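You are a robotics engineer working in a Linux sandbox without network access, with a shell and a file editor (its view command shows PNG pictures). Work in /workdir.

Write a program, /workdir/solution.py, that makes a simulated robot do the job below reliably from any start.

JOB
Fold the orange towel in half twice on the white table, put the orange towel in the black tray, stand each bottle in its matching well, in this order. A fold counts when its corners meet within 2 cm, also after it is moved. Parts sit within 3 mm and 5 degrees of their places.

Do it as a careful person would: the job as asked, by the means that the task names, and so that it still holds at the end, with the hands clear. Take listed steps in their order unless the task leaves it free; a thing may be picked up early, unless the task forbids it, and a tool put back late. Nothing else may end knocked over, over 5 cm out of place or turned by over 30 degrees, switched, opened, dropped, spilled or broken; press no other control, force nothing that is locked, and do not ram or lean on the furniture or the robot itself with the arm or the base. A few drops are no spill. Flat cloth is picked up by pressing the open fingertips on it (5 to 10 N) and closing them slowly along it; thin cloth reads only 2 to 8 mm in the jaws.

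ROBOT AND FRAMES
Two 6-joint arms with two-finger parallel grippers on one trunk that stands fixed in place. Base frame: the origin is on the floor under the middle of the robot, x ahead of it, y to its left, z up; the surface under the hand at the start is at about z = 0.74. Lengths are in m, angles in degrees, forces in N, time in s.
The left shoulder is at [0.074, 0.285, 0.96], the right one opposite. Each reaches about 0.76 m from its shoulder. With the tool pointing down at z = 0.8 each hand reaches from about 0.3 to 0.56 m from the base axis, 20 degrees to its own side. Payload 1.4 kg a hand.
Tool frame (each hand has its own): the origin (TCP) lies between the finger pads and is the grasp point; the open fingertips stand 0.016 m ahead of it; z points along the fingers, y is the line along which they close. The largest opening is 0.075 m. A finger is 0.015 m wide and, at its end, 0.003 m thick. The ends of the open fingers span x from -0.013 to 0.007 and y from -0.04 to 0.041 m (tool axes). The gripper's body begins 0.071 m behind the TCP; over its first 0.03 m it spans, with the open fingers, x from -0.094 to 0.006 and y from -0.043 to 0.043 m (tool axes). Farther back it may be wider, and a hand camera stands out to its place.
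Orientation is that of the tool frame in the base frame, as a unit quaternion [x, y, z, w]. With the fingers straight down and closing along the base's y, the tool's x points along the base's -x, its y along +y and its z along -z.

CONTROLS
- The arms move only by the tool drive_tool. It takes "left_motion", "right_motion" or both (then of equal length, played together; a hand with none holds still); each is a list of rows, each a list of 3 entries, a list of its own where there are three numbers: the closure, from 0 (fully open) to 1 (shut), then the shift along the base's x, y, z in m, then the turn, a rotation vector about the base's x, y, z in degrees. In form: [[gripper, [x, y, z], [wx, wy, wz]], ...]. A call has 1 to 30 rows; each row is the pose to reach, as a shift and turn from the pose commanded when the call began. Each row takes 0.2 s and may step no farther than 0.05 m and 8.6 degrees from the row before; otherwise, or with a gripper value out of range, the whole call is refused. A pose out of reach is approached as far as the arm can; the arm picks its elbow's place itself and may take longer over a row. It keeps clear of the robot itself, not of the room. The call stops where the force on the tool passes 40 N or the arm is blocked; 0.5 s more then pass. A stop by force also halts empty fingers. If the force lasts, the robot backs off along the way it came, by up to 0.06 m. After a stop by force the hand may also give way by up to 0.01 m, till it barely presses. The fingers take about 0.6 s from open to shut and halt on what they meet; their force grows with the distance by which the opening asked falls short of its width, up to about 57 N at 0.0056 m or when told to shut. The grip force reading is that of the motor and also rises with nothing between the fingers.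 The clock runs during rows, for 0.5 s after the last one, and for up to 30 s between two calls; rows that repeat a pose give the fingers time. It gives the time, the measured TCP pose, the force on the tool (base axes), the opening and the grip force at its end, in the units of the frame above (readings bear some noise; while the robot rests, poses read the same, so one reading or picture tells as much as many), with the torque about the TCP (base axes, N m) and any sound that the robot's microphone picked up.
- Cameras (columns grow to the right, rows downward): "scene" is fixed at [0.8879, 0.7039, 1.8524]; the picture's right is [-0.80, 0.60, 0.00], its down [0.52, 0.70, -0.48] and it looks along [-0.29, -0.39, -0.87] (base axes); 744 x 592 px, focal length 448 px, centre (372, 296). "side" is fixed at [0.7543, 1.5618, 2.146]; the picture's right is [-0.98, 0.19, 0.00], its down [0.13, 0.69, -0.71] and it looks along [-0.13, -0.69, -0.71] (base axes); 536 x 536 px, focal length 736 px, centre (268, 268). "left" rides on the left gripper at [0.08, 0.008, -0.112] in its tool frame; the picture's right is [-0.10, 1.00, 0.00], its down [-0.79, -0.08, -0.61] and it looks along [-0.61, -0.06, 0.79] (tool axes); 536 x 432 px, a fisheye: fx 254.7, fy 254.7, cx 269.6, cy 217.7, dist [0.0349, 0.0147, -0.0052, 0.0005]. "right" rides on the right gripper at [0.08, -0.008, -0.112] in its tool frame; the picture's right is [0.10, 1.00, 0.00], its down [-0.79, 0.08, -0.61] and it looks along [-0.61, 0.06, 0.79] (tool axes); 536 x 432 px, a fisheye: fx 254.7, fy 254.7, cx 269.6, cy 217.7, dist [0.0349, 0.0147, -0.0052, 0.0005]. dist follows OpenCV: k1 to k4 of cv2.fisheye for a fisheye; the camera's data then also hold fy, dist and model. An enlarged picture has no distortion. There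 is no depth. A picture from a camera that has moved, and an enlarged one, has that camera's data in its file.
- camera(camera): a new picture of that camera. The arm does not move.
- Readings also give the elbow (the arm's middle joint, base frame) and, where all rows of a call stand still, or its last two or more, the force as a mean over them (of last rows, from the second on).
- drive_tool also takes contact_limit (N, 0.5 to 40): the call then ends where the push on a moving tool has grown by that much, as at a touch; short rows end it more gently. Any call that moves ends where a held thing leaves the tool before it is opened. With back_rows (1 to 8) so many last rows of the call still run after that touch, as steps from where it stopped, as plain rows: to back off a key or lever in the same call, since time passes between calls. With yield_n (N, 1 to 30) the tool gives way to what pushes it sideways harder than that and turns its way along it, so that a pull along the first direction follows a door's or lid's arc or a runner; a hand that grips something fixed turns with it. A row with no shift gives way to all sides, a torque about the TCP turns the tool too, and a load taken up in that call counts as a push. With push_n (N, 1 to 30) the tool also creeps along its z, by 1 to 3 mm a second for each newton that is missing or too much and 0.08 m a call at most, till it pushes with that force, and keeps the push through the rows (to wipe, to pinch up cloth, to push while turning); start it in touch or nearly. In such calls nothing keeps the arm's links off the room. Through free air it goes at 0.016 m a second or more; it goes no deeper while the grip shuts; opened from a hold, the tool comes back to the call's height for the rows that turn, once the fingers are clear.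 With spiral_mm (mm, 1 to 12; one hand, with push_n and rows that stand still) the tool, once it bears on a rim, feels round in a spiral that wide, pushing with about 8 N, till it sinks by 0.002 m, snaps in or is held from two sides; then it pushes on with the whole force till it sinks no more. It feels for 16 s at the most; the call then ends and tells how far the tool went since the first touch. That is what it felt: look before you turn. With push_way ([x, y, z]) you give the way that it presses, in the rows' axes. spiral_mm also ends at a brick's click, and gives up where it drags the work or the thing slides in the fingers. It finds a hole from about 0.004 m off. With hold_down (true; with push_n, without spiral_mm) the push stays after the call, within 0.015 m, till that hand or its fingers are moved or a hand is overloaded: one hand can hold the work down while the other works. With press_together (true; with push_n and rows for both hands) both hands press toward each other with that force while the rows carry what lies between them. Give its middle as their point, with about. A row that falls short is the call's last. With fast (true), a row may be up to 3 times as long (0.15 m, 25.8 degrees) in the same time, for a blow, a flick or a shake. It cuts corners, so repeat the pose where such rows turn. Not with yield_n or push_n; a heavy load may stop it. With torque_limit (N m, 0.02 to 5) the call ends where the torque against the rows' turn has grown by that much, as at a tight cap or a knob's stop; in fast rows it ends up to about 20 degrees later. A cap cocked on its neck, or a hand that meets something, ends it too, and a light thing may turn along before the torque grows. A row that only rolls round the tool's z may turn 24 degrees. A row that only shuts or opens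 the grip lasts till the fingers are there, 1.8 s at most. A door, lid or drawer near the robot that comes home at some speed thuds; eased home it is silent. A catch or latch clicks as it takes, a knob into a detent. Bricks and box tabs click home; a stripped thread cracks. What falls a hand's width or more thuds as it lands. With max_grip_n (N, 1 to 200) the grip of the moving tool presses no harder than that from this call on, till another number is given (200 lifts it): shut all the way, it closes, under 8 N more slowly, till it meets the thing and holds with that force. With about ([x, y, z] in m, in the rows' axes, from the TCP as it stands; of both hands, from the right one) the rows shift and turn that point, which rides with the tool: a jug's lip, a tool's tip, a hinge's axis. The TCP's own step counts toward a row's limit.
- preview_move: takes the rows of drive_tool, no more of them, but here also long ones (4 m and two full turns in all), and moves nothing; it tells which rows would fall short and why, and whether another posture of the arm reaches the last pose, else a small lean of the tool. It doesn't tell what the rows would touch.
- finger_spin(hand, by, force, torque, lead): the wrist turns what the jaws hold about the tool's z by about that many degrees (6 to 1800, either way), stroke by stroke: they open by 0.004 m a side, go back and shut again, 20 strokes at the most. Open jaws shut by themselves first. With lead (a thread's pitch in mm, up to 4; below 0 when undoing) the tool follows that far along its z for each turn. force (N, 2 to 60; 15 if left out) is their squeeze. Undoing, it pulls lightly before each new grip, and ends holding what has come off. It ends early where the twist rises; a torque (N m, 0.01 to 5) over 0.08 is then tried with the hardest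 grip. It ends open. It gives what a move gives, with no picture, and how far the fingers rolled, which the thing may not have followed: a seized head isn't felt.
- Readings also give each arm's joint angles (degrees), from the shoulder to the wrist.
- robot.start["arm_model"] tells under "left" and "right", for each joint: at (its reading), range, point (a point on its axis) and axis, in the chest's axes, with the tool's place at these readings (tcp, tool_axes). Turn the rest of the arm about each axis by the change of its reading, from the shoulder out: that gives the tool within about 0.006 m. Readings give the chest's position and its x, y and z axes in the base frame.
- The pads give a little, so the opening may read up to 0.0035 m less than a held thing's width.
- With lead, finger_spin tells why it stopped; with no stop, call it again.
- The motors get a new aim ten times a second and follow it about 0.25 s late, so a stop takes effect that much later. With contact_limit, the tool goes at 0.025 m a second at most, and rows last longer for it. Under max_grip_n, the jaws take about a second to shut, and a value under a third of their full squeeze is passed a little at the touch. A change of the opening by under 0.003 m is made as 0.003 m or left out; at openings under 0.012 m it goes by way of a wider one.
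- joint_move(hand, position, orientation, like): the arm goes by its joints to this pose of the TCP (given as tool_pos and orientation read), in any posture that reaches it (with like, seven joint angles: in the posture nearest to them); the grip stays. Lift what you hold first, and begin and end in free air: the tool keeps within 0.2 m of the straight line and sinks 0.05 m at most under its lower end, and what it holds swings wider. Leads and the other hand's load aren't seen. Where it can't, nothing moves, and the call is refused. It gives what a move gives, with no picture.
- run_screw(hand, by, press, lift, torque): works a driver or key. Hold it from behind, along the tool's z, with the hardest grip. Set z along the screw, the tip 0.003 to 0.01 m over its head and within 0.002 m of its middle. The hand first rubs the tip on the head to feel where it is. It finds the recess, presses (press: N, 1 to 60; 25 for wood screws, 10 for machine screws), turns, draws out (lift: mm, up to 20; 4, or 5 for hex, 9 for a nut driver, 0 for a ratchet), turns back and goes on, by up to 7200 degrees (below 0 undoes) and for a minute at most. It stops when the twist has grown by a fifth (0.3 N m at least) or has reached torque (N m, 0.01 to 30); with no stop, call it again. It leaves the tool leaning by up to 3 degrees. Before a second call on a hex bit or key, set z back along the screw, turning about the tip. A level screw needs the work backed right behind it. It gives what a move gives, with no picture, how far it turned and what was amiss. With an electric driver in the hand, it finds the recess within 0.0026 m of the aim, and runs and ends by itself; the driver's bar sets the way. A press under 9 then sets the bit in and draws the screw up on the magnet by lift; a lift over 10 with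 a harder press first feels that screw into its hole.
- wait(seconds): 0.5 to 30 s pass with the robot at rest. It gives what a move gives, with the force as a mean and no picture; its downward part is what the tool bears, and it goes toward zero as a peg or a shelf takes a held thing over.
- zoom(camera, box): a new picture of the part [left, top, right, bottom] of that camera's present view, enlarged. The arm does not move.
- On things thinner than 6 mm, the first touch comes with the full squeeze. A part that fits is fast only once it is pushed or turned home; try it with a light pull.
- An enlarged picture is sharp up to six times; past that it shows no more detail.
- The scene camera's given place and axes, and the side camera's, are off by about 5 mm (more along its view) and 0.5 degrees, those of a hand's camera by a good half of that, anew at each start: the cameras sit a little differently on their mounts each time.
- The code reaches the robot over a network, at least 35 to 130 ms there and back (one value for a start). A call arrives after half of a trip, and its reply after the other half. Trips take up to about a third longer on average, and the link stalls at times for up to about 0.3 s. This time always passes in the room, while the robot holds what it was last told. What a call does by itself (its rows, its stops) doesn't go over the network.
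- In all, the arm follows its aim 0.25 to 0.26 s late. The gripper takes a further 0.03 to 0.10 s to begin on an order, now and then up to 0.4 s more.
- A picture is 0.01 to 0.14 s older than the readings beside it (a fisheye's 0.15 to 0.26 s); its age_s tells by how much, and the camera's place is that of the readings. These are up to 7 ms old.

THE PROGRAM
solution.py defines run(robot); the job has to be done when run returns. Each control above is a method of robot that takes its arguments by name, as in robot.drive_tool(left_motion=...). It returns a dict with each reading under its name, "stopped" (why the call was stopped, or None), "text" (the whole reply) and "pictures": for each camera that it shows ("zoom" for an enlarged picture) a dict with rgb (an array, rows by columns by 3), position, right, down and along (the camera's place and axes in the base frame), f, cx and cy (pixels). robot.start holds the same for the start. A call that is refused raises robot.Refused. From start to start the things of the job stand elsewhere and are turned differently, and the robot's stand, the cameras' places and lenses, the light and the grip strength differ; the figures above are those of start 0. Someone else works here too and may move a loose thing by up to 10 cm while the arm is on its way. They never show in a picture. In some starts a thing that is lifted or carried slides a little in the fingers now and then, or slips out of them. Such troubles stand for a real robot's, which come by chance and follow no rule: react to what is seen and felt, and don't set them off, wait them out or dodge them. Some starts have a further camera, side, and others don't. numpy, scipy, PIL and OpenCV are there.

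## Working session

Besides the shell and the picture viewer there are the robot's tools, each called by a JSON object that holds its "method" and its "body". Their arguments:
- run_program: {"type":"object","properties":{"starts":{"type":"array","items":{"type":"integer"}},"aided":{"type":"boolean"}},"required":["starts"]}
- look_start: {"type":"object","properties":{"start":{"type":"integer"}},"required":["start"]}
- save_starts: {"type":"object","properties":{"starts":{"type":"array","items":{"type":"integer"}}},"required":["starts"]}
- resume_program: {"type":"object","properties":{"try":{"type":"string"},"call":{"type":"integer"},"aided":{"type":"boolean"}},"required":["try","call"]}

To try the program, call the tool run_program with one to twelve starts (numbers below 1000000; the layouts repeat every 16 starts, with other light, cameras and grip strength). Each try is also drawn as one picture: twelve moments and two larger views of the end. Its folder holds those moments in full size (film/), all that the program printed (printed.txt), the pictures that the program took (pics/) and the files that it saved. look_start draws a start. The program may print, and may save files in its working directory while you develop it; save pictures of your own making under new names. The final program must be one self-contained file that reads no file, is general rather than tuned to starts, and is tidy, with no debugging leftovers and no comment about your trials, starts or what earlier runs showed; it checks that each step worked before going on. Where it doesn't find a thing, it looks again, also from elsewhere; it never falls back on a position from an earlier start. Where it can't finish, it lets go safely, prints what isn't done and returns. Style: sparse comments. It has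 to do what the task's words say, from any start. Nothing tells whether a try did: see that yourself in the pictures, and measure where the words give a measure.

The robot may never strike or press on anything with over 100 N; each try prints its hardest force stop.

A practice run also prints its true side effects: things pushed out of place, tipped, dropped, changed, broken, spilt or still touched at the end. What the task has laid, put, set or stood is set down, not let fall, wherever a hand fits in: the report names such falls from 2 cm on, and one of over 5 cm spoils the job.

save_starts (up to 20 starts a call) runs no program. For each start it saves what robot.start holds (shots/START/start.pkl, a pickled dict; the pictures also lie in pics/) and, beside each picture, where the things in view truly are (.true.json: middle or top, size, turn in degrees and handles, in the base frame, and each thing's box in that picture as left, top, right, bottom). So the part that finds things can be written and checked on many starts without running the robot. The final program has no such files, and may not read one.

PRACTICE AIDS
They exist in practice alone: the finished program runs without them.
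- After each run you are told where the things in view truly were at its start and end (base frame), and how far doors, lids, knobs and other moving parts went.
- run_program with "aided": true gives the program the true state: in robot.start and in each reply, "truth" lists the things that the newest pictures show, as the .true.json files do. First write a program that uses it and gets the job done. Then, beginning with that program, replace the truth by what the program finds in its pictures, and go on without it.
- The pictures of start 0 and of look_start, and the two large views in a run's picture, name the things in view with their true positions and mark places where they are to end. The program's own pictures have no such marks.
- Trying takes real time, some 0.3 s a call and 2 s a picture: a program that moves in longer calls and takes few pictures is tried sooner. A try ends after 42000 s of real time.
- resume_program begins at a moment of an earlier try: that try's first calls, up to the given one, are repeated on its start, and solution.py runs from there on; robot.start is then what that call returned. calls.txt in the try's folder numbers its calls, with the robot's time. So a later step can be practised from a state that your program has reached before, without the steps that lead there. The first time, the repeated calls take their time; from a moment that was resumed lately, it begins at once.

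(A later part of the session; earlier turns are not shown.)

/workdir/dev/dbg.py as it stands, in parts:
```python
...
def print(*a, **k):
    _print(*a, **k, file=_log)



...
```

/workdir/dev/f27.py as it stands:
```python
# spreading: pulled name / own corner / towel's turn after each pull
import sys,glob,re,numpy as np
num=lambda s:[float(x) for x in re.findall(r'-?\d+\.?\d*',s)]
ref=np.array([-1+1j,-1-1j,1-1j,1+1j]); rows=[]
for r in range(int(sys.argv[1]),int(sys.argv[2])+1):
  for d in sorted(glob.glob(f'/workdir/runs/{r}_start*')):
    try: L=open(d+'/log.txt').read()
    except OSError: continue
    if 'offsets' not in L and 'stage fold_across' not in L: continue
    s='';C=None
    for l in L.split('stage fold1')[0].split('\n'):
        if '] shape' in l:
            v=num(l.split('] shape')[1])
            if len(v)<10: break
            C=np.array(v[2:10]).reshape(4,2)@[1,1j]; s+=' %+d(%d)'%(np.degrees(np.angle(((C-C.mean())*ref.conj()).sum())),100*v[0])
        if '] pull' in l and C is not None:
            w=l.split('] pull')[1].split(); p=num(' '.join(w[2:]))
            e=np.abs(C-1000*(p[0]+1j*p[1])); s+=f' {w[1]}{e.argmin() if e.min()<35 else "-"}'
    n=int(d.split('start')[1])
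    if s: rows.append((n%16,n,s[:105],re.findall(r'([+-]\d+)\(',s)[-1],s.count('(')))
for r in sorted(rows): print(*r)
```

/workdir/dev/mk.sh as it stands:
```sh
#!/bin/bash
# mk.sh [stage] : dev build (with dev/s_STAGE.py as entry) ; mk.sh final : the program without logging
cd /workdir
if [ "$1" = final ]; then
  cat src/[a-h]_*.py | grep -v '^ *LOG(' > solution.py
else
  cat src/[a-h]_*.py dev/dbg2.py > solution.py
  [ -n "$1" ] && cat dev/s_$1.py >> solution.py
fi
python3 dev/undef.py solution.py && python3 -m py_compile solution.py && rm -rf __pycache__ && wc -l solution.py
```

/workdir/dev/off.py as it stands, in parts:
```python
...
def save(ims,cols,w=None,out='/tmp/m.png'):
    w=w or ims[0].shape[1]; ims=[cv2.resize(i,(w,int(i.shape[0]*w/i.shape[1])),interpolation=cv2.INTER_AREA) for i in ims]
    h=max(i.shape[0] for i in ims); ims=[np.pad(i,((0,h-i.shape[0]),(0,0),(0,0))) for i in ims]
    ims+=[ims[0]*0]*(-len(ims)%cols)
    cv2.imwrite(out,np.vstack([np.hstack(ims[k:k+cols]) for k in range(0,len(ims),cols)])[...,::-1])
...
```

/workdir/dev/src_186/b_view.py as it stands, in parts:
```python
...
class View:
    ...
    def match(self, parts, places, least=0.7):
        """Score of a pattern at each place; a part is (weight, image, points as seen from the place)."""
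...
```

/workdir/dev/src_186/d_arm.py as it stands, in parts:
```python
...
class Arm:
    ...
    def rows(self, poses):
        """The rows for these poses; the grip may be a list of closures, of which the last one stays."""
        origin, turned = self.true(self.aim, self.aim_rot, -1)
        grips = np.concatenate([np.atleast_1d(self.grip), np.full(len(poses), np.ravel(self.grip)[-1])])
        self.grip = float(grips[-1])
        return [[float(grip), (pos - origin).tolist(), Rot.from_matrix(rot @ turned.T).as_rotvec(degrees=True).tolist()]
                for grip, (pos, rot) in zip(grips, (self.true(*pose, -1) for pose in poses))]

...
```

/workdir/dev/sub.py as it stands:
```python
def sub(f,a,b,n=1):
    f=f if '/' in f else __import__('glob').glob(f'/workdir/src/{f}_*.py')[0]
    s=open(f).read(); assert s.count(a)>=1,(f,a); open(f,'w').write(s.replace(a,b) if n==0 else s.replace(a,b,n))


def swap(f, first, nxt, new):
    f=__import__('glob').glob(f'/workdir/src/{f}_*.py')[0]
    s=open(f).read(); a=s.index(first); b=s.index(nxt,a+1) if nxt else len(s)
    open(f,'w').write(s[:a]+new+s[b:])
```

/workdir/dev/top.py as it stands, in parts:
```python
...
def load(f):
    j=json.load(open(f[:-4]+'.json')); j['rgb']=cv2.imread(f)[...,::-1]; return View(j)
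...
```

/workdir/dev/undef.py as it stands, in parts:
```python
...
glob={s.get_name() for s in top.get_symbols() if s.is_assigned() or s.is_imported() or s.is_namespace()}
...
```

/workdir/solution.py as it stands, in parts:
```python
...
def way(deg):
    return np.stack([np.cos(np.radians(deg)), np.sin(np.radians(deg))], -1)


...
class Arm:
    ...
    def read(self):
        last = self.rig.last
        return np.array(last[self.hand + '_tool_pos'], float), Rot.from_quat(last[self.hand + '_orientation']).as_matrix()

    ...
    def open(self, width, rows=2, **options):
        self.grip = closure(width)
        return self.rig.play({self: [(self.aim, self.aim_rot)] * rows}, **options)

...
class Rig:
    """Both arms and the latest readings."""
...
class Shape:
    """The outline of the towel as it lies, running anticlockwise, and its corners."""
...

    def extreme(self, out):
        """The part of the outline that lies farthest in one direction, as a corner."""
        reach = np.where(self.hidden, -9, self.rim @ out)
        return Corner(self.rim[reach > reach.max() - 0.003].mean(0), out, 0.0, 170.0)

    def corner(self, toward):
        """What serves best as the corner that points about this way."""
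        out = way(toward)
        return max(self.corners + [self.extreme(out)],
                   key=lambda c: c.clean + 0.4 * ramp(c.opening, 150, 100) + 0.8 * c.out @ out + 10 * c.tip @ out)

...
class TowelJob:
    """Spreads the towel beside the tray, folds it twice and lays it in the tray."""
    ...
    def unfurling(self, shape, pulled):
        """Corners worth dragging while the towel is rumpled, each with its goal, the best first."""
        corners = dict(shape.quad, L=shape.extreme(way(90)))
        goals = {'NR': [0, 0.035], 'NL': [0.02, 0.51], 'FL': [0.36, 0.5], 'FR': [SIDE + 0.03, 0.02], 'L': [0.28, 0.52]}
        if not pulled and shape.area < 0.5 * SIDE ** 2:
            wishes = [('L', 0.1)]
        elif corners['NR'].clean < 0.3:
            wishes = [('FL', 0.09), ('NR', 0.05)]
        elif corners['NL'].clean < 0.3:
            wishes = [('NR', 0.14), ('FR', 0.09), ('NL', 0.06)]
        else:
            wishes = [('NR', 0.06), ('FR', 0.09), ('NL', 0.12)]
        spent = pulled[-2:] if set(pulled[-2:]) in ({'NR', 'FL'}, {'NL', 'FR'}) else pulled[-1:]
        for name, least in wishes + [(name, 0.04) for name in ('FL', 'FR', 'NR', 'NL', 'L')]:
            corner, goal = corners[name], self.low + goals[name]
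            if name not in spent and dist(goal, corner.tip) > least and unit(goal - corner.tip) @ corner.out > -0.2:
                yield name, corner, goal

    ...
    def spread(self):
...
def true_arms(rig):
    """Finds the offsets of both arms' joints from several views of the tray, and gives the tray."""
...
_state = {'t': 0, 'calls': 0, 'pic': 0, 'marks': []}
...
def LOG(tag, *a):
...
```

```bash
cd /workdir; python3 - <<'E'
exec(open('dev/sub.py').read())
sub('e', """    def extreme(self, out):
        \"\"\"The part of the outline that lies farthest in one direction, as a corner.\"\"\"
        reach = np.where(self.hidden, -9, self.rim @ out)
""", """    def extreme(self, out, band=1.0):
        \"\"\"The part of the outline that lies farthest in one direction, within a band through its centroid, as a corner.\"\"\"
        sums = cv2.moments(self.rim.astype(np.float32))
        beside = np.abs((self.rim - np.array([sums['m10'], sums['m01']]) / sums['m00']) @ [-out[1], out[0]]) > band
        reach = self.rim @ out - beside - 9 * self.hidden
""")
sub('f', "L=shape.extreme(way(90)))", "L=shape.extreme(way(90), 1.0 if pulled else 0.012))")
E
cat > dev/s_sp2.py <<'E'


def stage(robot):
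    rig = Rig(robot)
    _state['most'] = 260
    TowelJob(rig, true_arms(rig)).spread()
    LOG('stage', 'fold1')
E
bash dev/mk.sh sp2; python3 dev/f27.py 193 193; python3 - <<'E'
import glob,re,pickle,numpy as np,os
os.chdir('/tmp'); exec(open('/workdir/solution.py').read())
num=lambda s:[float(x) for x in re.findall(r'-?\d+\.?\d*',s)]
R={}
for d in sorted(glob.glob('/workdir/runs/1[7-9]?_start*')):
    try: L=open(d+'/log.txt').read(); marks=pickle.load(open(d+'/marks.pkl','rb'))
    except OSError: continue
    v=num(re.findall(r'\] shape (.*)',L)[0])
    if v[0]>0.45 or len(v)<10: continue
    R.setdefault(int(d.split('start')[1])%16,[]).append(1000*Shape(*marks[0][2][:2],0.04).extreme(way(90),0.012).tip-v[8:10])
print({k:np.mean(R[k],0).round().astype(int).tolist() for k in sorted(R)})
E
```

```text
2279 solution.py
0 416  -5(33) L- -53(68) NR2 -78(76) FR3 -100(74) NR2 -113(88) NL1 -104(92) -104 6
0 432  -5(33) L- -54(67) NR2 -76(73) FR3 -101(80) NR2 -104(88) NL1 -97(93) -97 6
1 417  -12(31) L- -42(61) NR2 -79(68) FL0 -78(67) FR3 -95(86) NL1 -88(81) NR2 -82(79) FR3 -88(86) -88 8
3 419  +22(31) L- +48(60) NR1 +20(77) FR2 +7(84) NL0 +4(87) FL3 untuck- +10(73) freed- -8(70) FR2 +1(71) NL0 -1 -8 12
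8 424  +23(37) L- +53(62) NR0 +85(71) FL2 +100(91) NR0 +100(87) FR1 +92(93) +92 6
8 440  +23(37) L- +53(62) NR1 +17(74) FR2 +10(85) FL3 +5(91) NL0 +8(93) NR1 +6(94) +6 7
9 425  -5(32) L3 -3(66) NR1 +7(79) FR2 +0(91) NL- +2(85) FL3 untuck0 +11(69) freed- -14(62) FL3 -15(84) FR2 -16 -16 9
11 443  +6(31) L- +37(55) NR1 +6(74) FR2 +0(87) NL0 +4(88) NR1 +4(93) FL3 +3(89) +3 7
12 428  +12(35) L- +7(81) NR1 +13(92) FR- +3(97) FL- +1(95) NL0 -21(91) FR2 -15(95) NR1 -11(95) -11 8
13 429  +2(29) L- -42(46) NR2 -84(51) FL- -82(61) NL1 -82(78) NR2 -76(73) FL0 -74(76) NL1 -85(81) NR2 -71(81) FR -102 16
13 445  +2(29) L- -46(46) NR2 -86(57) FR3 -103(76) NL1 -102(87) FR- -116(83) NL1 -108(85) NL1 -101(86) FR- -101( -99 11
14 430  +13(30) L3 +28(55) NR1 +7(71) FR2 -1(95) -1 4
{0: [19, -2], 1: [-6, -15], 2: [-18, 14], 3: [18, 18], 4: [-6, 10], 5: [-7, 7], 6: [-2, -3], 7: [-6, 2], 8: [22, 13], 9: [-4, -8], 10: [24, -2], 11: [30, 1], 12: [-17, 51], 13: [18, 4], 14: [16, 9], 15: [-9, 4]}
```

{"method": "run_program", "body": {"starts": [448,449,451,455,456,458,459,461,462,464,472,477], "aided": true}}

```text
start 448: the program ran to its end; ended at 233 s after 156 calls; force stops 0; side effects: none; picture: runs/194_start448/film.png
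truly, at the start (base frame, m): orange towel middle [0.423, 0.229, 0.76], its own corners [[0.398, 0.278, 0.743], [0.293, 0.218, 0.743], [0.557, 0.095, 0.746], [0.434, 0.325, 0.747]], 35% lying open; white table top [0.55, 0.065, 0.74], turned -90.0 degrees; black tray top [0.37, -0.158, 0.744], turned -90.0 degrees; glaze bottle middle [0.266, -0.332, 0.795], turned 4.0 degrees; polish bottle middle [0.383, -0.345, 0.795], turned -53.0 degrees; sealant bottle middle [0.661, -0.224, 0.79], turned -32.0 degrees; compound bottle middle [0.274, -0.435, 0.79], turned 103.0 degrees; wax bottle middle [0.682, -0.352, 0.785], turned -171.0 degrees; black tray middle [0.37, -0.125, 0.755], turned -90.0 degrees
truly, at the end (base frame, m): orange towel middle [0.528, 0.272, 0.745], its own corners [[0.374, 0.478, 0.743], [0.351, 0.127, 0.744], [0.676, 0.069, 0.772], [0.712, 0.402, 0.743]], 89% lying open; white table top [0.55, 0.065, 0.74], turned -90.0 degrees; black tray top [0.37, -0.158, 0.744], turned -90.0 degrees; glaze bottle middle [0.266, -0.332, 0.795], turned 4.0 degrees; polish bottle middle [0.383, -0.345, 0.795], turned -53.0 degrees; sealant bottle middle [0.661, -0.224, 0.79], turned -32.0 degrees; compound bottle middle [0.274, -0.435, 0.79], turned 103.0 degrees; wax bottle middle [0.682, -0.352, 0.785], turned -171.0 degrees; black tray middle [0.37, -0.125, 0.755], turned -90.0 degrees

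start 449: the program ran to its end; ended at 362 s after 260 calls; force stops 0; side effects: none; picture: runs/194_start449/film.png
truly, at the start (base frame, m): orange towel middle [0.506, 0.284, 0.761], its own corners [[0.497, 0.341, 0.743], [0.38, 0.297, 0.743], [0.609, 0.182, 0.745], [0.541, 0.387, 0.744]], 31% lying open; white table top [0.6, 0.065, 0.74], turned -90.0 degrees; black tray top [0.42, -0.158, 0.744], turned -90.0 degrees; glaze bottle middle [0.331, -0.355, 0.795], turned 174.0 degrees; polish bottle middle [0.449, -0.423, 0.795], turned 26.0 degrees; sealant bottle middle [0.375, -0.418, 0.79], turned -113.0 degrees; compound bottle middle [0.449, -0.331, 0.79], turned 153.0 degrees; wax bottle middle [0.698, -0.322, 0.785], turned 121.0 degrees; black tray middle [0.42, -0.125, 0.755], turned -90.0 degrees
truly, at the end (base frame, m): orange towel middle [0.517, 0.257, 0.744], its own corners [[0.459, 0.346, 0.743], [0.333, 0.079, 0.744], [0.68, 0.091, 0.743], [0.699, 0.44, 0.743]], 90% lying open; white table top [0.6, 0.065, 0.74], turned -90.0 degrees; black tray top [0.42, -0.158, 0.744], turned -90.0 degrees; glaze bottle middle [0.331, -0.355, 0.795], turned 174.0 degrees; polish bottle middle [0.449, -0.423, 0.795], turned 26.0 degrees; sealant bottle middle [0.375, -0.418, 0.79], turned -113.0 degrees; compound bottle middle [0.449, -0.331, 0.79], turned 153.0 degrees; wax bottle middle [0.698, -0.322, 0.785], turned 121.0 degrees; black tray middle [0.42, -0.125, 0.755], turned -90.0 degrees

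start 451: the program ran to its end; ended at 117 s after 81 calls; force stops 0; side effects: none; picture: runs/194_start451/film.png
truly, at the start (base frame, m): orange towel middle [0.486, 0.254, 0.76], its own corners [[0.396, 0.308, 0.743], [0.38, 0.19, 0.743], [0.67, 0.215, 0.745], [0.472, 0.356, 0.745]], 33% lying open; white table top [0.6, 0.065, 0.74], turned -90.0 degrees; black tray top [0.42, -0.158, 0.744], turned -90.0 degrees; glaze bottle middle [0.506, -0.456, 0.795], turned -60.0 degrees; polish bottle middle [0.4, -0.483, 0.795], turned 138.0 degrees; sealant bottle middle [0.682, -0.286, 0.79], turned 160.0 degrees; compound bottle middle [0.368, -0.352, 0.79], turned 158.0 degrees; wax bottle middle [0.59, -0.333, 0.785], turned 37.0 degrees; black tray middle [0.42, -0.125, 0.755], turned -90.0 degrees
truly, at the end (base frame, m): orange towel middle [0.49, 0.315, 0.743], its own corners [[0.295, 0.432, 0.743], [0.349, 0.103, 0.743], [0.678, 0.181, 0.746], [0.632, 0.532, 0.745]], 92% lying open; white table top [0.6, 0.065, 0.74], turned -90.0 degrees; black tray top [0.42, -0.158, 0.744], turned -90.0 degrees; glaze bottle middle [0.506, -0.456, 0.795], turned -60.0 degrees; polish bottle middle [0.4, -0.483, 0.795], turned 138.0 degrees; sealant bottle middle [0.682, -0.286, 0.79], turned 160.0 degrees; compound bottle middle [0.368, -0.352, 0.79], turned 158.0 degrees; wax bottle middle [0.59, -0.333, 0.785], turned 37.0 degrees; black tray middle [0.42, -0.125, 0.755], turned -90.0 degrees

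start 455: the program ran to its end; ended at 141 s after 98 calls; force stops 0; side effects: none; picture: runs/194_start455/film.png
truly, at the start (base frame, m): orange towel middle [0.398, 0.407, 0.759], its own corners [[0.324, 0.462, 0.743], [0.294, 0.348, 0.743], [0.573, 0.357, 0.745], [0.408, 0.523, 0.743]], 31% lying open; white table top [0.55, 0.115, 0.74], turned -90.0 degrees; black tray top [0.37, -0.108, 0.744], turned -90.0 degrees; glaze bottle middle [0.327, -0.305, 0.795], turned 20.0 degrees; polish bottle middle [0.395, -0.37, 0.795], turned 10.0 degrees; sealant bottle middle [0.257, -0.414, 0.79], turned 83.0 degrees; compound bottle middle [0.481, -0.403, 0.79], turned 16.0 degrees; wax bottle middle [0.638, -0.307, 0.785], turned 86.0 degrees; black tray middle [0.37, -0.075, 0.755], turned -90.0 degrees; timing belt middle [0.43, -0.735, 0.751], turned 0.0 degrees; brown kit box lid flap middle [0.385, -0.841, 0.741], turned to 0.0 degrees (shut 90.0, open 0.0)
truly, at the end (base frame, m): orange towel middle [0.516, 0.328, 0.743], its own corners [[0.322, 0.486, 0.743], [0.36, 0.131, 0.743], [0.708, 0.166, 0.752], [0.677, 0.514, 0.744]], 98% lying open; white table top [0.55, 0.115, 0.74], turned -90.0 degrees; black tray top [0.37, -0.108, 0.744], turned -90.0 degrees; glaze bottle middle [0.327, -0.305, 0.795], turned 20.0 degrees; polish bottle middle [0.395, -0.37, 0.795], turned 10.0 degrees; sealant bottle middle [0.257, -0.414, 0.79], turned 83.0 degrees; compound bottle middle [0.481, -0.403, 0.79], turned 16.0 degrees; wax bottle middle [0.638, -0.307, 0.785], turned 86.0 degrees; timing belt middle [0.43, -0.735, 0.751], turned 0.0 degrees; black tray middle [0.37, -0.075, 0.755], turned -90.0 degrees
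truly, parts that move: brown kit box lid flap turns from 90 (shut) to 0 (open) degrees: 0 at the start, 0 to 0 on the way, 0 at the end

start 456: the program ran to its end; ended at 127 s after 79 calls; force stops 0; side effects: none; picture: runs/194_start456/film.png
truly, at the start (base frame, m): orange towel middle [0.514, 0.331, 0.757], its own corners [[0.42, 0.381, 0.743], [0.425, 0.267, 0.743], [0.696, 0.282, 0.746], [0.507, 0.446, 0.744]], 37% lying open; white table top [0.6, 0.165, 0.74], turned -90.0 degrees; black tray top [0.42, -0.058, 0.744], turned -90.0 degrees; glaze bottle middle [0.317, -0.303, 0.795], turned -42.0 degrees; polish bottle middle [0.559, -0.305, 0.795], turned 73.0 degrees; sealant bottle middle [0.497, -0.231, 0.79], turned 166.0 degrees; compound bottle middle [0.666, -0.306, 0.79], turned -68.0 degrees; wax bottle middle [0.35, -0.231, 0.785], turned 157.0 degrees; black tray middle [0.42, -0.025, 0.755], turned -90.0 degrees; timing belt middle [0.48, -0.685, 0.751], turned 0.0 degrees; brown kit box lid flap middle [0.435, -0.791, 0.741], turned to 0.0 degrees (shut 90.0, open 0.0)
truly, at the end (base frame, m): orange towel middle [0.476, 0.38, 0.743], its own corners [[0.281, 0.501, 0.743], [0.337, 0.165, 0.743], [0.669, 0.251, 0.747], [0.614, 0.595, 0.743]], 93% lying open; white table top [0.6, 0.165, 0.74], turned -90.0 degrees; black tray top [0.42, -0.058, 0.744], turned -90.0 degrees; glaze bottle middle [0.317, -0.303, 0.795], turned -42.0 degrees; polish bottle middle [0.559, -0.305, 0.795], turned 73.0 degrees; sealant bottle middle [0.497, -0.231, 0.79], turned 166.0 degrees; compound bottle middle [0.666, -0.306, 0.79], turned -68.0 degrees; wax bottle middle [0.35, -0.231, 0.785], turned 157.0 degrees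; timing belt middle [0.48, -0.685, 0.751], turned 0.0 degrees
truly, parts that move: brown kit box lid flap turns from 90 (shut) to 0 (open) degrees: 0 at the start, 0 to 0 on the way, 0 at the end

start 458: the program ran to its end; ended at 256 s after 186 calls; force stops 0; side effects: none; picture: runs/194_start458/film.png
truly, at the start (base frame, m): orange towel middle [0.391, 0.441, 0.758], its own corners [[0.297, 0.494, 0.743], [0.282, 0.376, 0.743], [0.572, 0.387, 0.745], [0.384, 0.566, 0.743]], 36% lying open; white table top [0.5, 0.165, 0.74], turned -90.0 degrees; black tray top [0.32, -0.058, 0.744], turned -90.0 degrees; glaze bottle middle [0.537, -0.105, 0.795], turned 32.0 degrees; polish bottle middle [0.228, -0.286, 0.795], turned -157.0 degrees; sealant bottle middle [0.314, -0.278, 0.79], turned -179.0 degrees; compound bottle middle [0.374, -0.335, 0.79], turned 69.0 degrees; wax bottle middle [0.691, -0.154, 0.785], turned -141.0 degrees; black tray middle [0.32, -0.025, 0.755], turned -90.0 degrees; timing belt middle [0.38, -0.685, 0.751], turned 0.0 degrees; brown kit box lid flap middle [0.335, -0.791, 0.741], turned to 0.0 degrees (shut 90.0, open 0.0)
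truly, at the end (base frame, m): orange towel middle [0.486, 0.364, 0.744], its own corners [[0.288, 0.518, 0.744], [0.336, 0.169, 0.743], [0.676, 0.203, 0.749], [0.644, 0.546, 0.751]], 95% lying open; white table top [0.5, 0.165, 0.74], turned -90.0 degrees; black tray top [0.32, -0.058, 0.744], turned -90.0 degrees; glaze bottle middle [0.537, -0.105, 0.795], turned 32.0 degrees; polish bottle middle [0.228, -0.286, 0.795], turned -157.0 degrees; sealant bottle middle [0.314, -0.278, 0.79], turned -179.0 degrees; compound bottle middle [0.374, -0.335, 0.79], turned 69.0 degrees; wax bottle middle [0.691, -0.154, 0.785], turned -141.0 degrees; timing belt middle [0.38, -0.685, 0.751], turned 0.0 degrees
truly, parts that move: brown kit box lid flap turns from 90 (shut) to 0 (open) degrees: 0 at the start, 0 to 0 on the way, 0 at the end

start 459: the program ran to its end; ended at 143 s after 102 calls; force stops 0; side effects: none; picture: runs/194_start459/film.png
truly, at the start (base frame, m): orange towel middle [0.482, 0.33, 0.759], its own corners [[0.441, 0.406, 0.744], [0.367, 0.296, 0.743], [0.646, 0.243, 0.745], [0.479, 0.433, 0.747]], 32% lying open; white table top [0.65, 0.115, 0.74], turned -90.0 degrees; black tray top [0.47, -0.108, 0.744], turned -90.0 degrees; glaze bottle middle [0.496, -0.403, 0.795], turned -163.0 degrees; polish bottle middle [0.49, -0.294, 0.795], turned -110.0 degrees; sealant bottle middle [0.338, -0.301, 0.79], turned 148.0 degrees; compound bottle middle [0.413, -0.313, 0.79], turned 54.0 degrees; wax bottle middle [0.42, -0.432, 0.785], turned 91.0 degrees; black tray middle [0.47, -0.075, 0.755], turned -90.0 degrees
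truly, at the end (base frame, m): orange towel middle [0.567, 0.308, 0.743], its own corners [[0.389, 0.484, 0.743], [0.397, 0.127, 0.743], [0.743, 0.127, 0.744], [0.744, 0.477, 0.746]], 98% lying open; white table top [0.65, 0.115, 0.74], turned -90.0 degrees; black tray top [0.47, -0.108, 0.744], turned -90.0 degrees; glaze bottle middle [0.496, -0.403, 0.795], turned -163.0 degrees; polish bottle middle [0.49, -0.294, 0.795], turned -110.0 degrees; sealant bottle middle [0.338, -0.301, 0.79], turned 148.0 degrees; compound bottle middle [0.413, -0.313, 0.79], turned 54.0 degrees; wax bottle middle [0.42, -0.432, 0.785], turned 91.0 degrees

start 461: the program ran to its end; ended at 196 s after 123 calls; force stops 0; side effects: none; picture: runs/194_start461/film.png
truly, at the start (base frame, m): orange towel middle [0.463, 0.168, 0.761], its own corners [[0.446, 0.237, 0.743], [0.363, 0.152, 0.743], [0.596, 0.103, 0.743], [0.467, 0.261, 0.757]], 29% lying open; white table top [0.65, 0.015, 0.74], turned -90.0 degrees; black tray top [0.47, -0.208, 0.744], turned -90.0 degrees; glaze bottle middle [0.339, -0.383, 0.795], turned 102.0 degrees; polish bottle middle [0.507, -0.378, 0.795], turned -86.0 degrees; sealant bottle middle [0.317, -0.462, 0.79], turned 25.0 degrees; compound bottle middle [0.4, -0.479, 0.79], turned -57.0 degrees; wax bottle middle [0.639, -0.391, 0.785], turned -43.0 degrees; black tray middle [0.47, -0.175, 0.755], turned -90.0 degrees; timing belt middle [0.53, -0.835, 0.751], turned 0.0 degrees
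truly, at the end (base frame, m): orange towel middle [0.523, 0.25, 0.743], its own corners [[0.336, 0.385, 0.743], [0.374, 0.037, 0.743], [0.712, 0.121, 0.752], [0.672, 0.459, 0.743]], 92% lying open; white table top [0.65, 0.015, 0.74], turned -90.0 degrees; black tray top [0.47, -0.208, 0.744], turned -90.0 degrees; glaze bottle middle [0.339, -0.383, 0.795], turned 102.0 degrees; polish bottle middle [0.507, -0.378, 0.795], turned -86.0 degrees; sealant bottle middle [0.317, -0.462, 0.79], turned 25.0 degrees; compound bottle middle [0.4, -0.479, 0.79], turned -57.0 degrees; wax bottle middle [0.639, -0.391, 0.785], turned -43.0 degrees; black tray middle [0.47, -0.175, 0.755], turned -90.0 degrees

start 462: the program ran to its end; ended at 301 s after 201 calls; force stops 0; side effects: none; picture: runs/194_start462/film.png
truly, at the start (base frame, m): orange towel middle [0.505, 0.301, 0.761], its own corners [[0.462, 0.36, 0.743], [0.394, 0.252, 0.743], [0.676, 0.253, 0.745], [0.519, 0.42, 0.744]], 30% lying open; white table top [0.65, 0.115, 0.74], turned -90.0 degrees; black tray top [0.47, -0.108, 0.744], turned -90.0 degrees; glaze bottle middle [0.437, -0.388, 0.795], turned -154.0 degrees; polish bottle middle [0.514, -0.387, 0.795], turned -126.0 degrees; sealant bottle middle [0.534, -0.306, 0.79], turned -42.0 degrees; compound bottle middle [0.339, -0.334, 0.79], turned 60.0 degrees; wax bottle middle [0.788, -0.207, 0.785], turned 98.0 degrees; black tray middle [0.47, -0.075, 0.755], turned -90.0 degrees
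truly, at the end (base frame, m): orange towel middle [0.511, 0.31, 0.744], its own corners [[0.335, 0.459, 0.743], [0.363, 0.118, 0.743], [0.703, 0.158, 0.744], [0.49, 0.379, 0.748]], 82% lying open; white table top [0.65, 0.115, 0.74], turned -90.0 degrees; black tray top [0.47, -0.108, 0.744], turned -90.0 degrees; glaze bottle middle [0.437, -0.388, 0.795], turned -154.0 degrees; polish bottle middle [0.514, -0.387, 0.795], turned -126.0 degrees; sealant bottle middle [0.534, -0.306, 0.79], turned -42.0 degrees; compound bottle middle [0.339, -0.334, 0.79], turned 60.0 degrees; wax bottle middle [0.788, -0.207, 0.785], turned 98.0 degrees

start 464: the program ran to its end; ended at 162 s after 115 calls; force stops 0; side effects: none; picture: runs/194_start464/film.png
truly, at the start (base frame, m): orange towel middle [0.423, 0.229, 0.76], its own corners [[0.398, 0.278, 0.743], [0.293, 0.218, 0.743], [0.557, 0.095, 0.746], [0.434, 0.325, 0.747]], 35% lying open; white table top [0.55, 0.065, 0.74], turned -90.0 degrees; black tray top [0.37, -0.158, 0.744], turned -90.0 degrees; glaze bottle middle [0.266, -0.332, 0.795], turned 4.0 degrees; polish bottle middle [0.383, -0.345, 0.795], turned -53.0 degrees; sealant bottle middle [0.661, -0.224, 0.79], turned -32.0 degrees; compound bottle middle [0.274, -0.435, 0.79], turned 103.0 degrees; wax bottle middle [0.682, -0.352, 0.785], turned -171.0 degrees; black tray middle [0.37, -0.125, 0.755], turned -90.0 degrees
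truly, at the end (base frame, m): orange towel middle [0.507, 0.236, 0.743], its own corners [[0.326, 0.404, 0.743], [0.341, 0.048, 0.743], [0.69, 0.065, 0.751], [0.68, 0.411, 0.743]], 100% lying open; white table top [0.55, 0.065, 0.74], turned -90.0 degrees; black tray top [0.37, -0.158, 0.744], turned -90.0 degrees; glaze bottle middle [0.266, -0.332, 0.795], turned 4.0 degrees; polish bottle middle [0.383, -0.345, 0.795], turned -53.0 degrees; sealant bottle middle [0.661, -0.224, 0.79], turned -32.0 degrees; compound bottle middle [0.274, -0.435, 0.79], turned 103.0 degrees; wax bottle middle [0.682, -0.352, 0.785], turned -171.0 degrees; black tray middle [0.37, -0.125, 0.755], turned -90.0 degrees

start 472: the program ran to its end; ended at 211 s after 141 calls; force stops 0; side effects: none; picture: runs/194_start472/film.png
truly, at the start (base frame, m): orange towel middle [0.514, 0.331, 0.757], its own corners [[0.42, 0.381, 0.743], [0.425, 0.267, 0.743], [0.696, 0.282, 0.746], [0.507, 0.446, 0.744]], 37% lying open; white table top [0.6, 0.165, 0.74], turned -90.0 degrees; black tray top [0.42, -0.058, 0.744], turned -90.0 degrees; glaze bottle middle [0.317, -0.303, 0.795], turned -42.0 degrees; polish bottle middle [0.559, -0.305, 0.795], turned 73.0 degrees; sealant bottle middle [0.497, -0.231, 0.79], turned 166.0 degrees; compound bottle middle [0.666, -0.306, 0.79], turned -68.0 degrees; wax bottle middle [0.35, -0.231, 0.785], turned 157.0 degrees; black tray middle [0.42, -0.025, 0.755], turned -90.0 degrees; timing belt middle [0.48, -0.685, 0.751], turned 0.0 degrees; brown kit box lid flap middle [0.435, -0.791, 0.741], turned to 0.0 degrees (shut 90.0, open 0.0)
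truly, at the end (base frame, m): orange towel middle [0.498, 0.369, 0.743], its own corners [[0.31, 0.526, 0.744], [0.342, 0.168, 0.743], [0.695, 0.222, 0.749], [0.657, 0.564, 0.743]], 98% lying open; white table top [0.6, 0.165, 0.74], turned -90.0 degrees; black tray top [0.42, -0.058, 0.744], turned -90.0 degrees; glaze bottle middle [0.317, -0.303, 0.795], turned -42.0 degrees; polish bottle middle [0.559, -0.305, 0.795], turned 73.0 degrees; sealant bottle middle [0.497, -0.231, 0.79], turned 166.0 degrees; compound bottle middle [0.666, -0.306, 0.79], turned -68.0 degrees; wax bottle middle [0.35, -0.231, 0.785], turned 157.0 degrees; timing belt middle [0.48, -0.685, 0.751], turned 0.0 degrees
truly, parts that move: brown kit box lid flap turns from 90 (shut) to 0 (open) degrees: 0 at the start, 0 to 0 on the way, 0 at the end

start 477: the program ran to its end; ended at 150 s after 97 calls; force stops 0; side effects: none; picture: runs/194_start477/film.png
truly, at the start (base frame, m): orange towel middle [0.463, 0.168, 0.761], its own corners [[0.446, 0.237, 0.743], [0.363, 0.152, 0.743], [0.596, 0.103, 0.743], [0.467, 0.261, 0.757]], 29% lying open; white table top [0.65, 0.015, 0.74], turned -90.0 degrees; black tray top [0.47, -0.208, 0.744], turned -90.0 degrees; glaze bottle middle [0.339, -0.383, 0.795], turned 102.0 degrees; polish bottle middle [0.507, -0.378, 0.795], turned -86.0 degrees; sealant bottle middle [0.317, -0.462, 0.79], turned 25.0 degrees; compound bottle middle [0.4, -0.479, 0.79], turned -57.0 degrees; wax bottle middle [0.639, -0.391, 0.785], turned -43.0 degrees; black tray middle [0.47, -0.175, 0.755], turned -90.0 degrees
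truly, at the end (base frame, m): orange towel middle [0.521, 0.23, 0.743], its own corners [[0.353, 0.411, 0.743], [0.341, 0.056, 0.743], [0.683, 0.042, 0.752], [0.71, 0.391, 0.744]], 98% lying open; white table top [0.65, 0.015, 0.74], turned -90.0 degrees; black tray top [0.47, -0.208, 0.744], turned -90.0 degrees; glaze bottle middle [0.339, -0.383, 0.795], turned 102.0 degrees; polish bottle middle [0.507, -0.378, 0.795], turned -86.0 degrees; sealant bottle middle [0.317, -0.462, 0.79], turned 25.0 degrees; compound bottle middle [0.4, -0.479, 0.79], turned -57.0 degrees; wax bottle middle [0.639, -0.391, 0.785], turned -43.0 degrees; black tray middle [0.47, -0.175, 0.755], turned -90.0 degrees
```

```bash
cd /workdir; python3 dev/f27.py 194 194; grep -h "setback" runs/194_*/log.txt | cut -d']' -f2 | sort | uniq -c; grep -E "stage|setback|widths|\] edge" runs/193_start425/log.txt | head -14
```

```text
0 448  -5(33) L3 +21(80) NR1 +16(84) FR2 +5(92) NL0 -14(80) FR2 untuck- -14(82) FR2 -8(86) -8 7
0 464  -5(33) L3 +18(83) FR2 +0(89) NR1 +1(92) FR2 +1(94) +1 5
1 449  -12(31) L3 +13(61) FL3 +4(73) NR1 +9(77) FR2 +5(82) NR1 +4(82) FL3 +1(86) FL3 +0(86) NR1 -1(85) FL3 -2(8 -1 11
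3 451  +22(31) L3 +32(59) NR1 +11(89) +11 3
7 455  +17(32) L3 +0(59) NR1 +20(64) FR2 +5(93) +5 4
8 456  +23(37) L3 +27(78) NR1 +12(89) +12 3
8 472  +23(37) L3 +23(83) NL0 +29(90) NR1 +18(93) FR2 +10(94) FL3 +6(94) +6 6
10 458  +20(35) L3 +7(62) NR1 +17(88) FR2 +6(91) FL3 +0(94) NL0 +5(90) NR1 +10(90) FR2 +5(87) +5 8
11 459  +6(31) L3 +15(56) NR1 +16(78) FR2 +0(91) +0 4
13 461  +2(29) L3 +18(48) NR1 +8(87) NR1 +13(88) FL3 +9(84) +9 5
13 477  +2(29) L3 +15(55) NR1 +9(85) FR2 -2(90) -2 4
14 462  +13(30) L3 +35(49) NR1 +17(61) FR2 +9(74) NL0 -13(80) FR2 -7(80) NL0 -4(80) FL- -6(82) NR1 +10(79) +10 9
      1  setback the fingers did not catch the towel
[36 p11] stage fold_across
[186 p36] stage fold1 False
[217 p42] widths (0.0115 0.0044)
[228 p44] setback the towel did not lie down straight
[236 p44] stage fold_across
[242 p46] stage fold1 False
[267 p51] widths (0.0056 0.0044)
[277 p55] edge 0.3498 89.5928
[297 p61] stage fold_along
[315 p67] stage take2
[350 p74] widths (0.0033 0.0092)
[356 p77] edge 0.1785 96.7684
[374 p82] stage stow
[417 p95] stage settle
```

```bash
cd /workdir; cat > dev/f28.py <<'E'
import sys,glob,re,numpy as np
num=lambda s:[float(x) for x in re.findall(r'-?\d+\.?\d*',s)]
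f=lambda v:' '.join(f'{float(x):3.0f}' for x in np.ravel(v)); rows=[]
for r in range(int(sys.argv[1]),int(sys.argv[2])+1):
  for d in sorted(glob.glob(f'/workdir/runs/{r}_start*')):
    try: L=open(d+'/log.txt').read()
    except OSError: continue
    if 'stage take2' not in L or 'stage stow' not in L: continue
    F2=L.split('stage stow')[0].split('stage take2')[-1]; A=F2.split('] insets')[0]
    try:
        h=float(re.findall(r'held left (\S+)',A)[-1]); n=A.count('held left'); t=re.findall(r'touch left floor (\S+) miss \[(.*?)\] \S+ \((.*?)\)',A)
        sh=re.findall(r'shut left \[(.*?)\] \((.*?)\)',A)[-1]
        w2=[float(x) for x in re.findall(r'\] (0\.\d+) -?\d+ -?\d+\)',re.findall(r'tips (.*)',F2)[-1])]; ins=num(re.findall(r'insets (.*)',F2)[-1]); e=num(re.findall(r'\] edge (.*)',F2)[-1])
        g=num(re.findall(r'\] gap (.*)',F2)[0]); sn=num(re.findall(r'\] snap (.*)',F2)[0])
        rows.append((w2[-1],f"{d[14:].replace('_start',':')} held{1000*h:5.1f} n{n} land{1000*w2[-1]:5.1f} shut{f(num(sh[0]))} F{f(num(sh[1])[2:])} ins{f([1000*ins[1]])} span{f([1000*ins[2],1000*e[0],e[1]])} held-top{f(sn[3:6])} ={g[2]:.0f}"))
    except Exception as ex: print(d,ex)
rows.sort()
for r in rows[:12]+rows[12::6]: print(r[1])
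E
python3 dev/f28.py 172 193
```

```text
193:417 held  4.3 n1 land  3.7 shut 11  -4   6 F  7 ins 30 span172 164 101 held-top 12   7  19 =35
179:334 held  4.7 n1 land  4.3 shut 11  -1   6 F  6 ins 29 span155 140  90 held-top  6  20   6 =25
182:364 held  4.4 n1 land  4.4 shut 10  -3   6 F  6 ins 29 span156 140  95 held-top  0  -5  22 =30
193:428 held  4.8 n1 land  4.4 shut  7  -2   6 F  6 ins 29 span166 155  93 held-top  3 -10  17 =24
172:251 held 10.8 n1 land  5.0 shut  8  -2   4 F  7 ins 29 span152 156 103 held-top -4   1  29 =22
182:366 held  5.0 n1 land  5.0 shut 13   1   5 F  7 ins 28 span172 174  91 held-top  0  -1  15 =13
172:259 held  6.0 n1 land  5.7 shut  9  -3   6 F  6 ins 29 span165 179  98 held-top -4   5  33 =6
182:362 held  8.2 n1 land  5.8 shut  6  -0   5 F  6 ins 28 span176 169  91 held-top  6  -1  31 =16
182:376 held  5.8 n1 land  5.8 shut 11  -2   6 F  5 ins 29 span152 166  99 held-top-12  22  17 =27
172:240 held  5.9 n1 land  5.9 shut 13  -5   7 F  4 ins 31 span154 175  94 held-top  0  14  33 =20
172:248 held  6.2 n1 land  5.9 shut 14  -3   7 F  6 ins 30 span152 154  96 held-top -1  12  33 =13
173:262 held  7.6 n1 land  5.9 shut 10  -2   5 F  5 ins 28 span168 166  92 held-top -3  -9  30 =13
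179:338 held  6.1 n1 land  5.9 shut 10  -1   7 F  6 ins 29 span173 167  91 held-top  7   1  34 =12
177:322 held  6.2 n1 land  6.0 shut  8   2   6 F  6 ins 27 span174 164  92 held-top  7   5  31 =16
173:260 held  6.1 n1 land  6.1 shut 10  -4   6 F  6 ins 30 span165 171  94 held-top -2  10  32 =15
182:378 held  6.1 n1 land  6.1 shut  8   1   6 F  7 ins 28 span169 170  94 held-top -1   6  28 =17
182:360 held  6.2 n1 land  6.2 shut 13   0   6 F  7 ins 28 span158 158  95 held-top -1   9  25 =14
179:332 held  6.4 n1 land  6.3 shut 10  -1   5 F  5 ins 29 span166 170  91 held-top  8   3  35 =14
173:261 held  6.5 n1 land  6.5 shut 12 -10   7 F  6 ins 33 span173 172  92 held-top  7  -5  35 =13
173:271 held  8.4 n1 land  7.0 shut  9  -3   5 F  5 ins 30 span171 179  96 held-top  4  -1  13 =16
173:270 held  8.4 n1 land  7.8 shut  7  -0   5 F  6 ins 28 span173 161  93 held-top  7   1  31 =17
173:265 held 12.0 n1 land 12.0 shut  7  -2   5 F  5 ins 29 span157 154  94 held-top -2   4  30 =12
```

```bash
cd /workdir; cat > dev/tk.py <<'E'
import sys,re,glob
from PIL import Image
rows=[]
for a in sys.argv[1:]:
    r,s=a.split(':'); d=f'/workdir/runs/{r}_start{s}'; T=open(d+'/log.txt').read(); L=T.split('stage stow')[0].split('stage take2')[-1].split('\n')
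    f=[x for x in sorted(glob.glob(d+'/pics/*.png')) if not x.split('/')[-1].startswith('000')]
    last=int(re.findall(r'\[\d+ p(\d+)\]',T)[-1]); f=f[-last:]
    p=lambda l:int(re.match(r'\[\d+ p(\d+)\]',l)[1]); i=[n for n,l in enumerate(L) if '] insets' in l][0]; sn=[l for l in L if '] snap' in l]
    rows.append([f[p(x)-1] for x in ([l for l in L[:i] if 'touch left' in l][-1],sn[0],[l for l in L if 'lower left' in l][0],sn[2],[l for l in L if '] gap' in l][0])])
W=Image.new('RGB',(300*5,240*len(rows)))
for j,row in enumerate(rows):
    for i,x in enumerate(row):
        m=Image.open(x)
        if i in(0,2): m=m.crop((130,70,410,294))
        if i==4: m=m.crop((150,40,400,240))
        W.paste(m.resize((300,240)),(300*i,240*j))
W.save('/tmp/m.png')
E
python3 dev/tk.py 193:428 182:364 179:334 182:378
```

```text
(no output)
```

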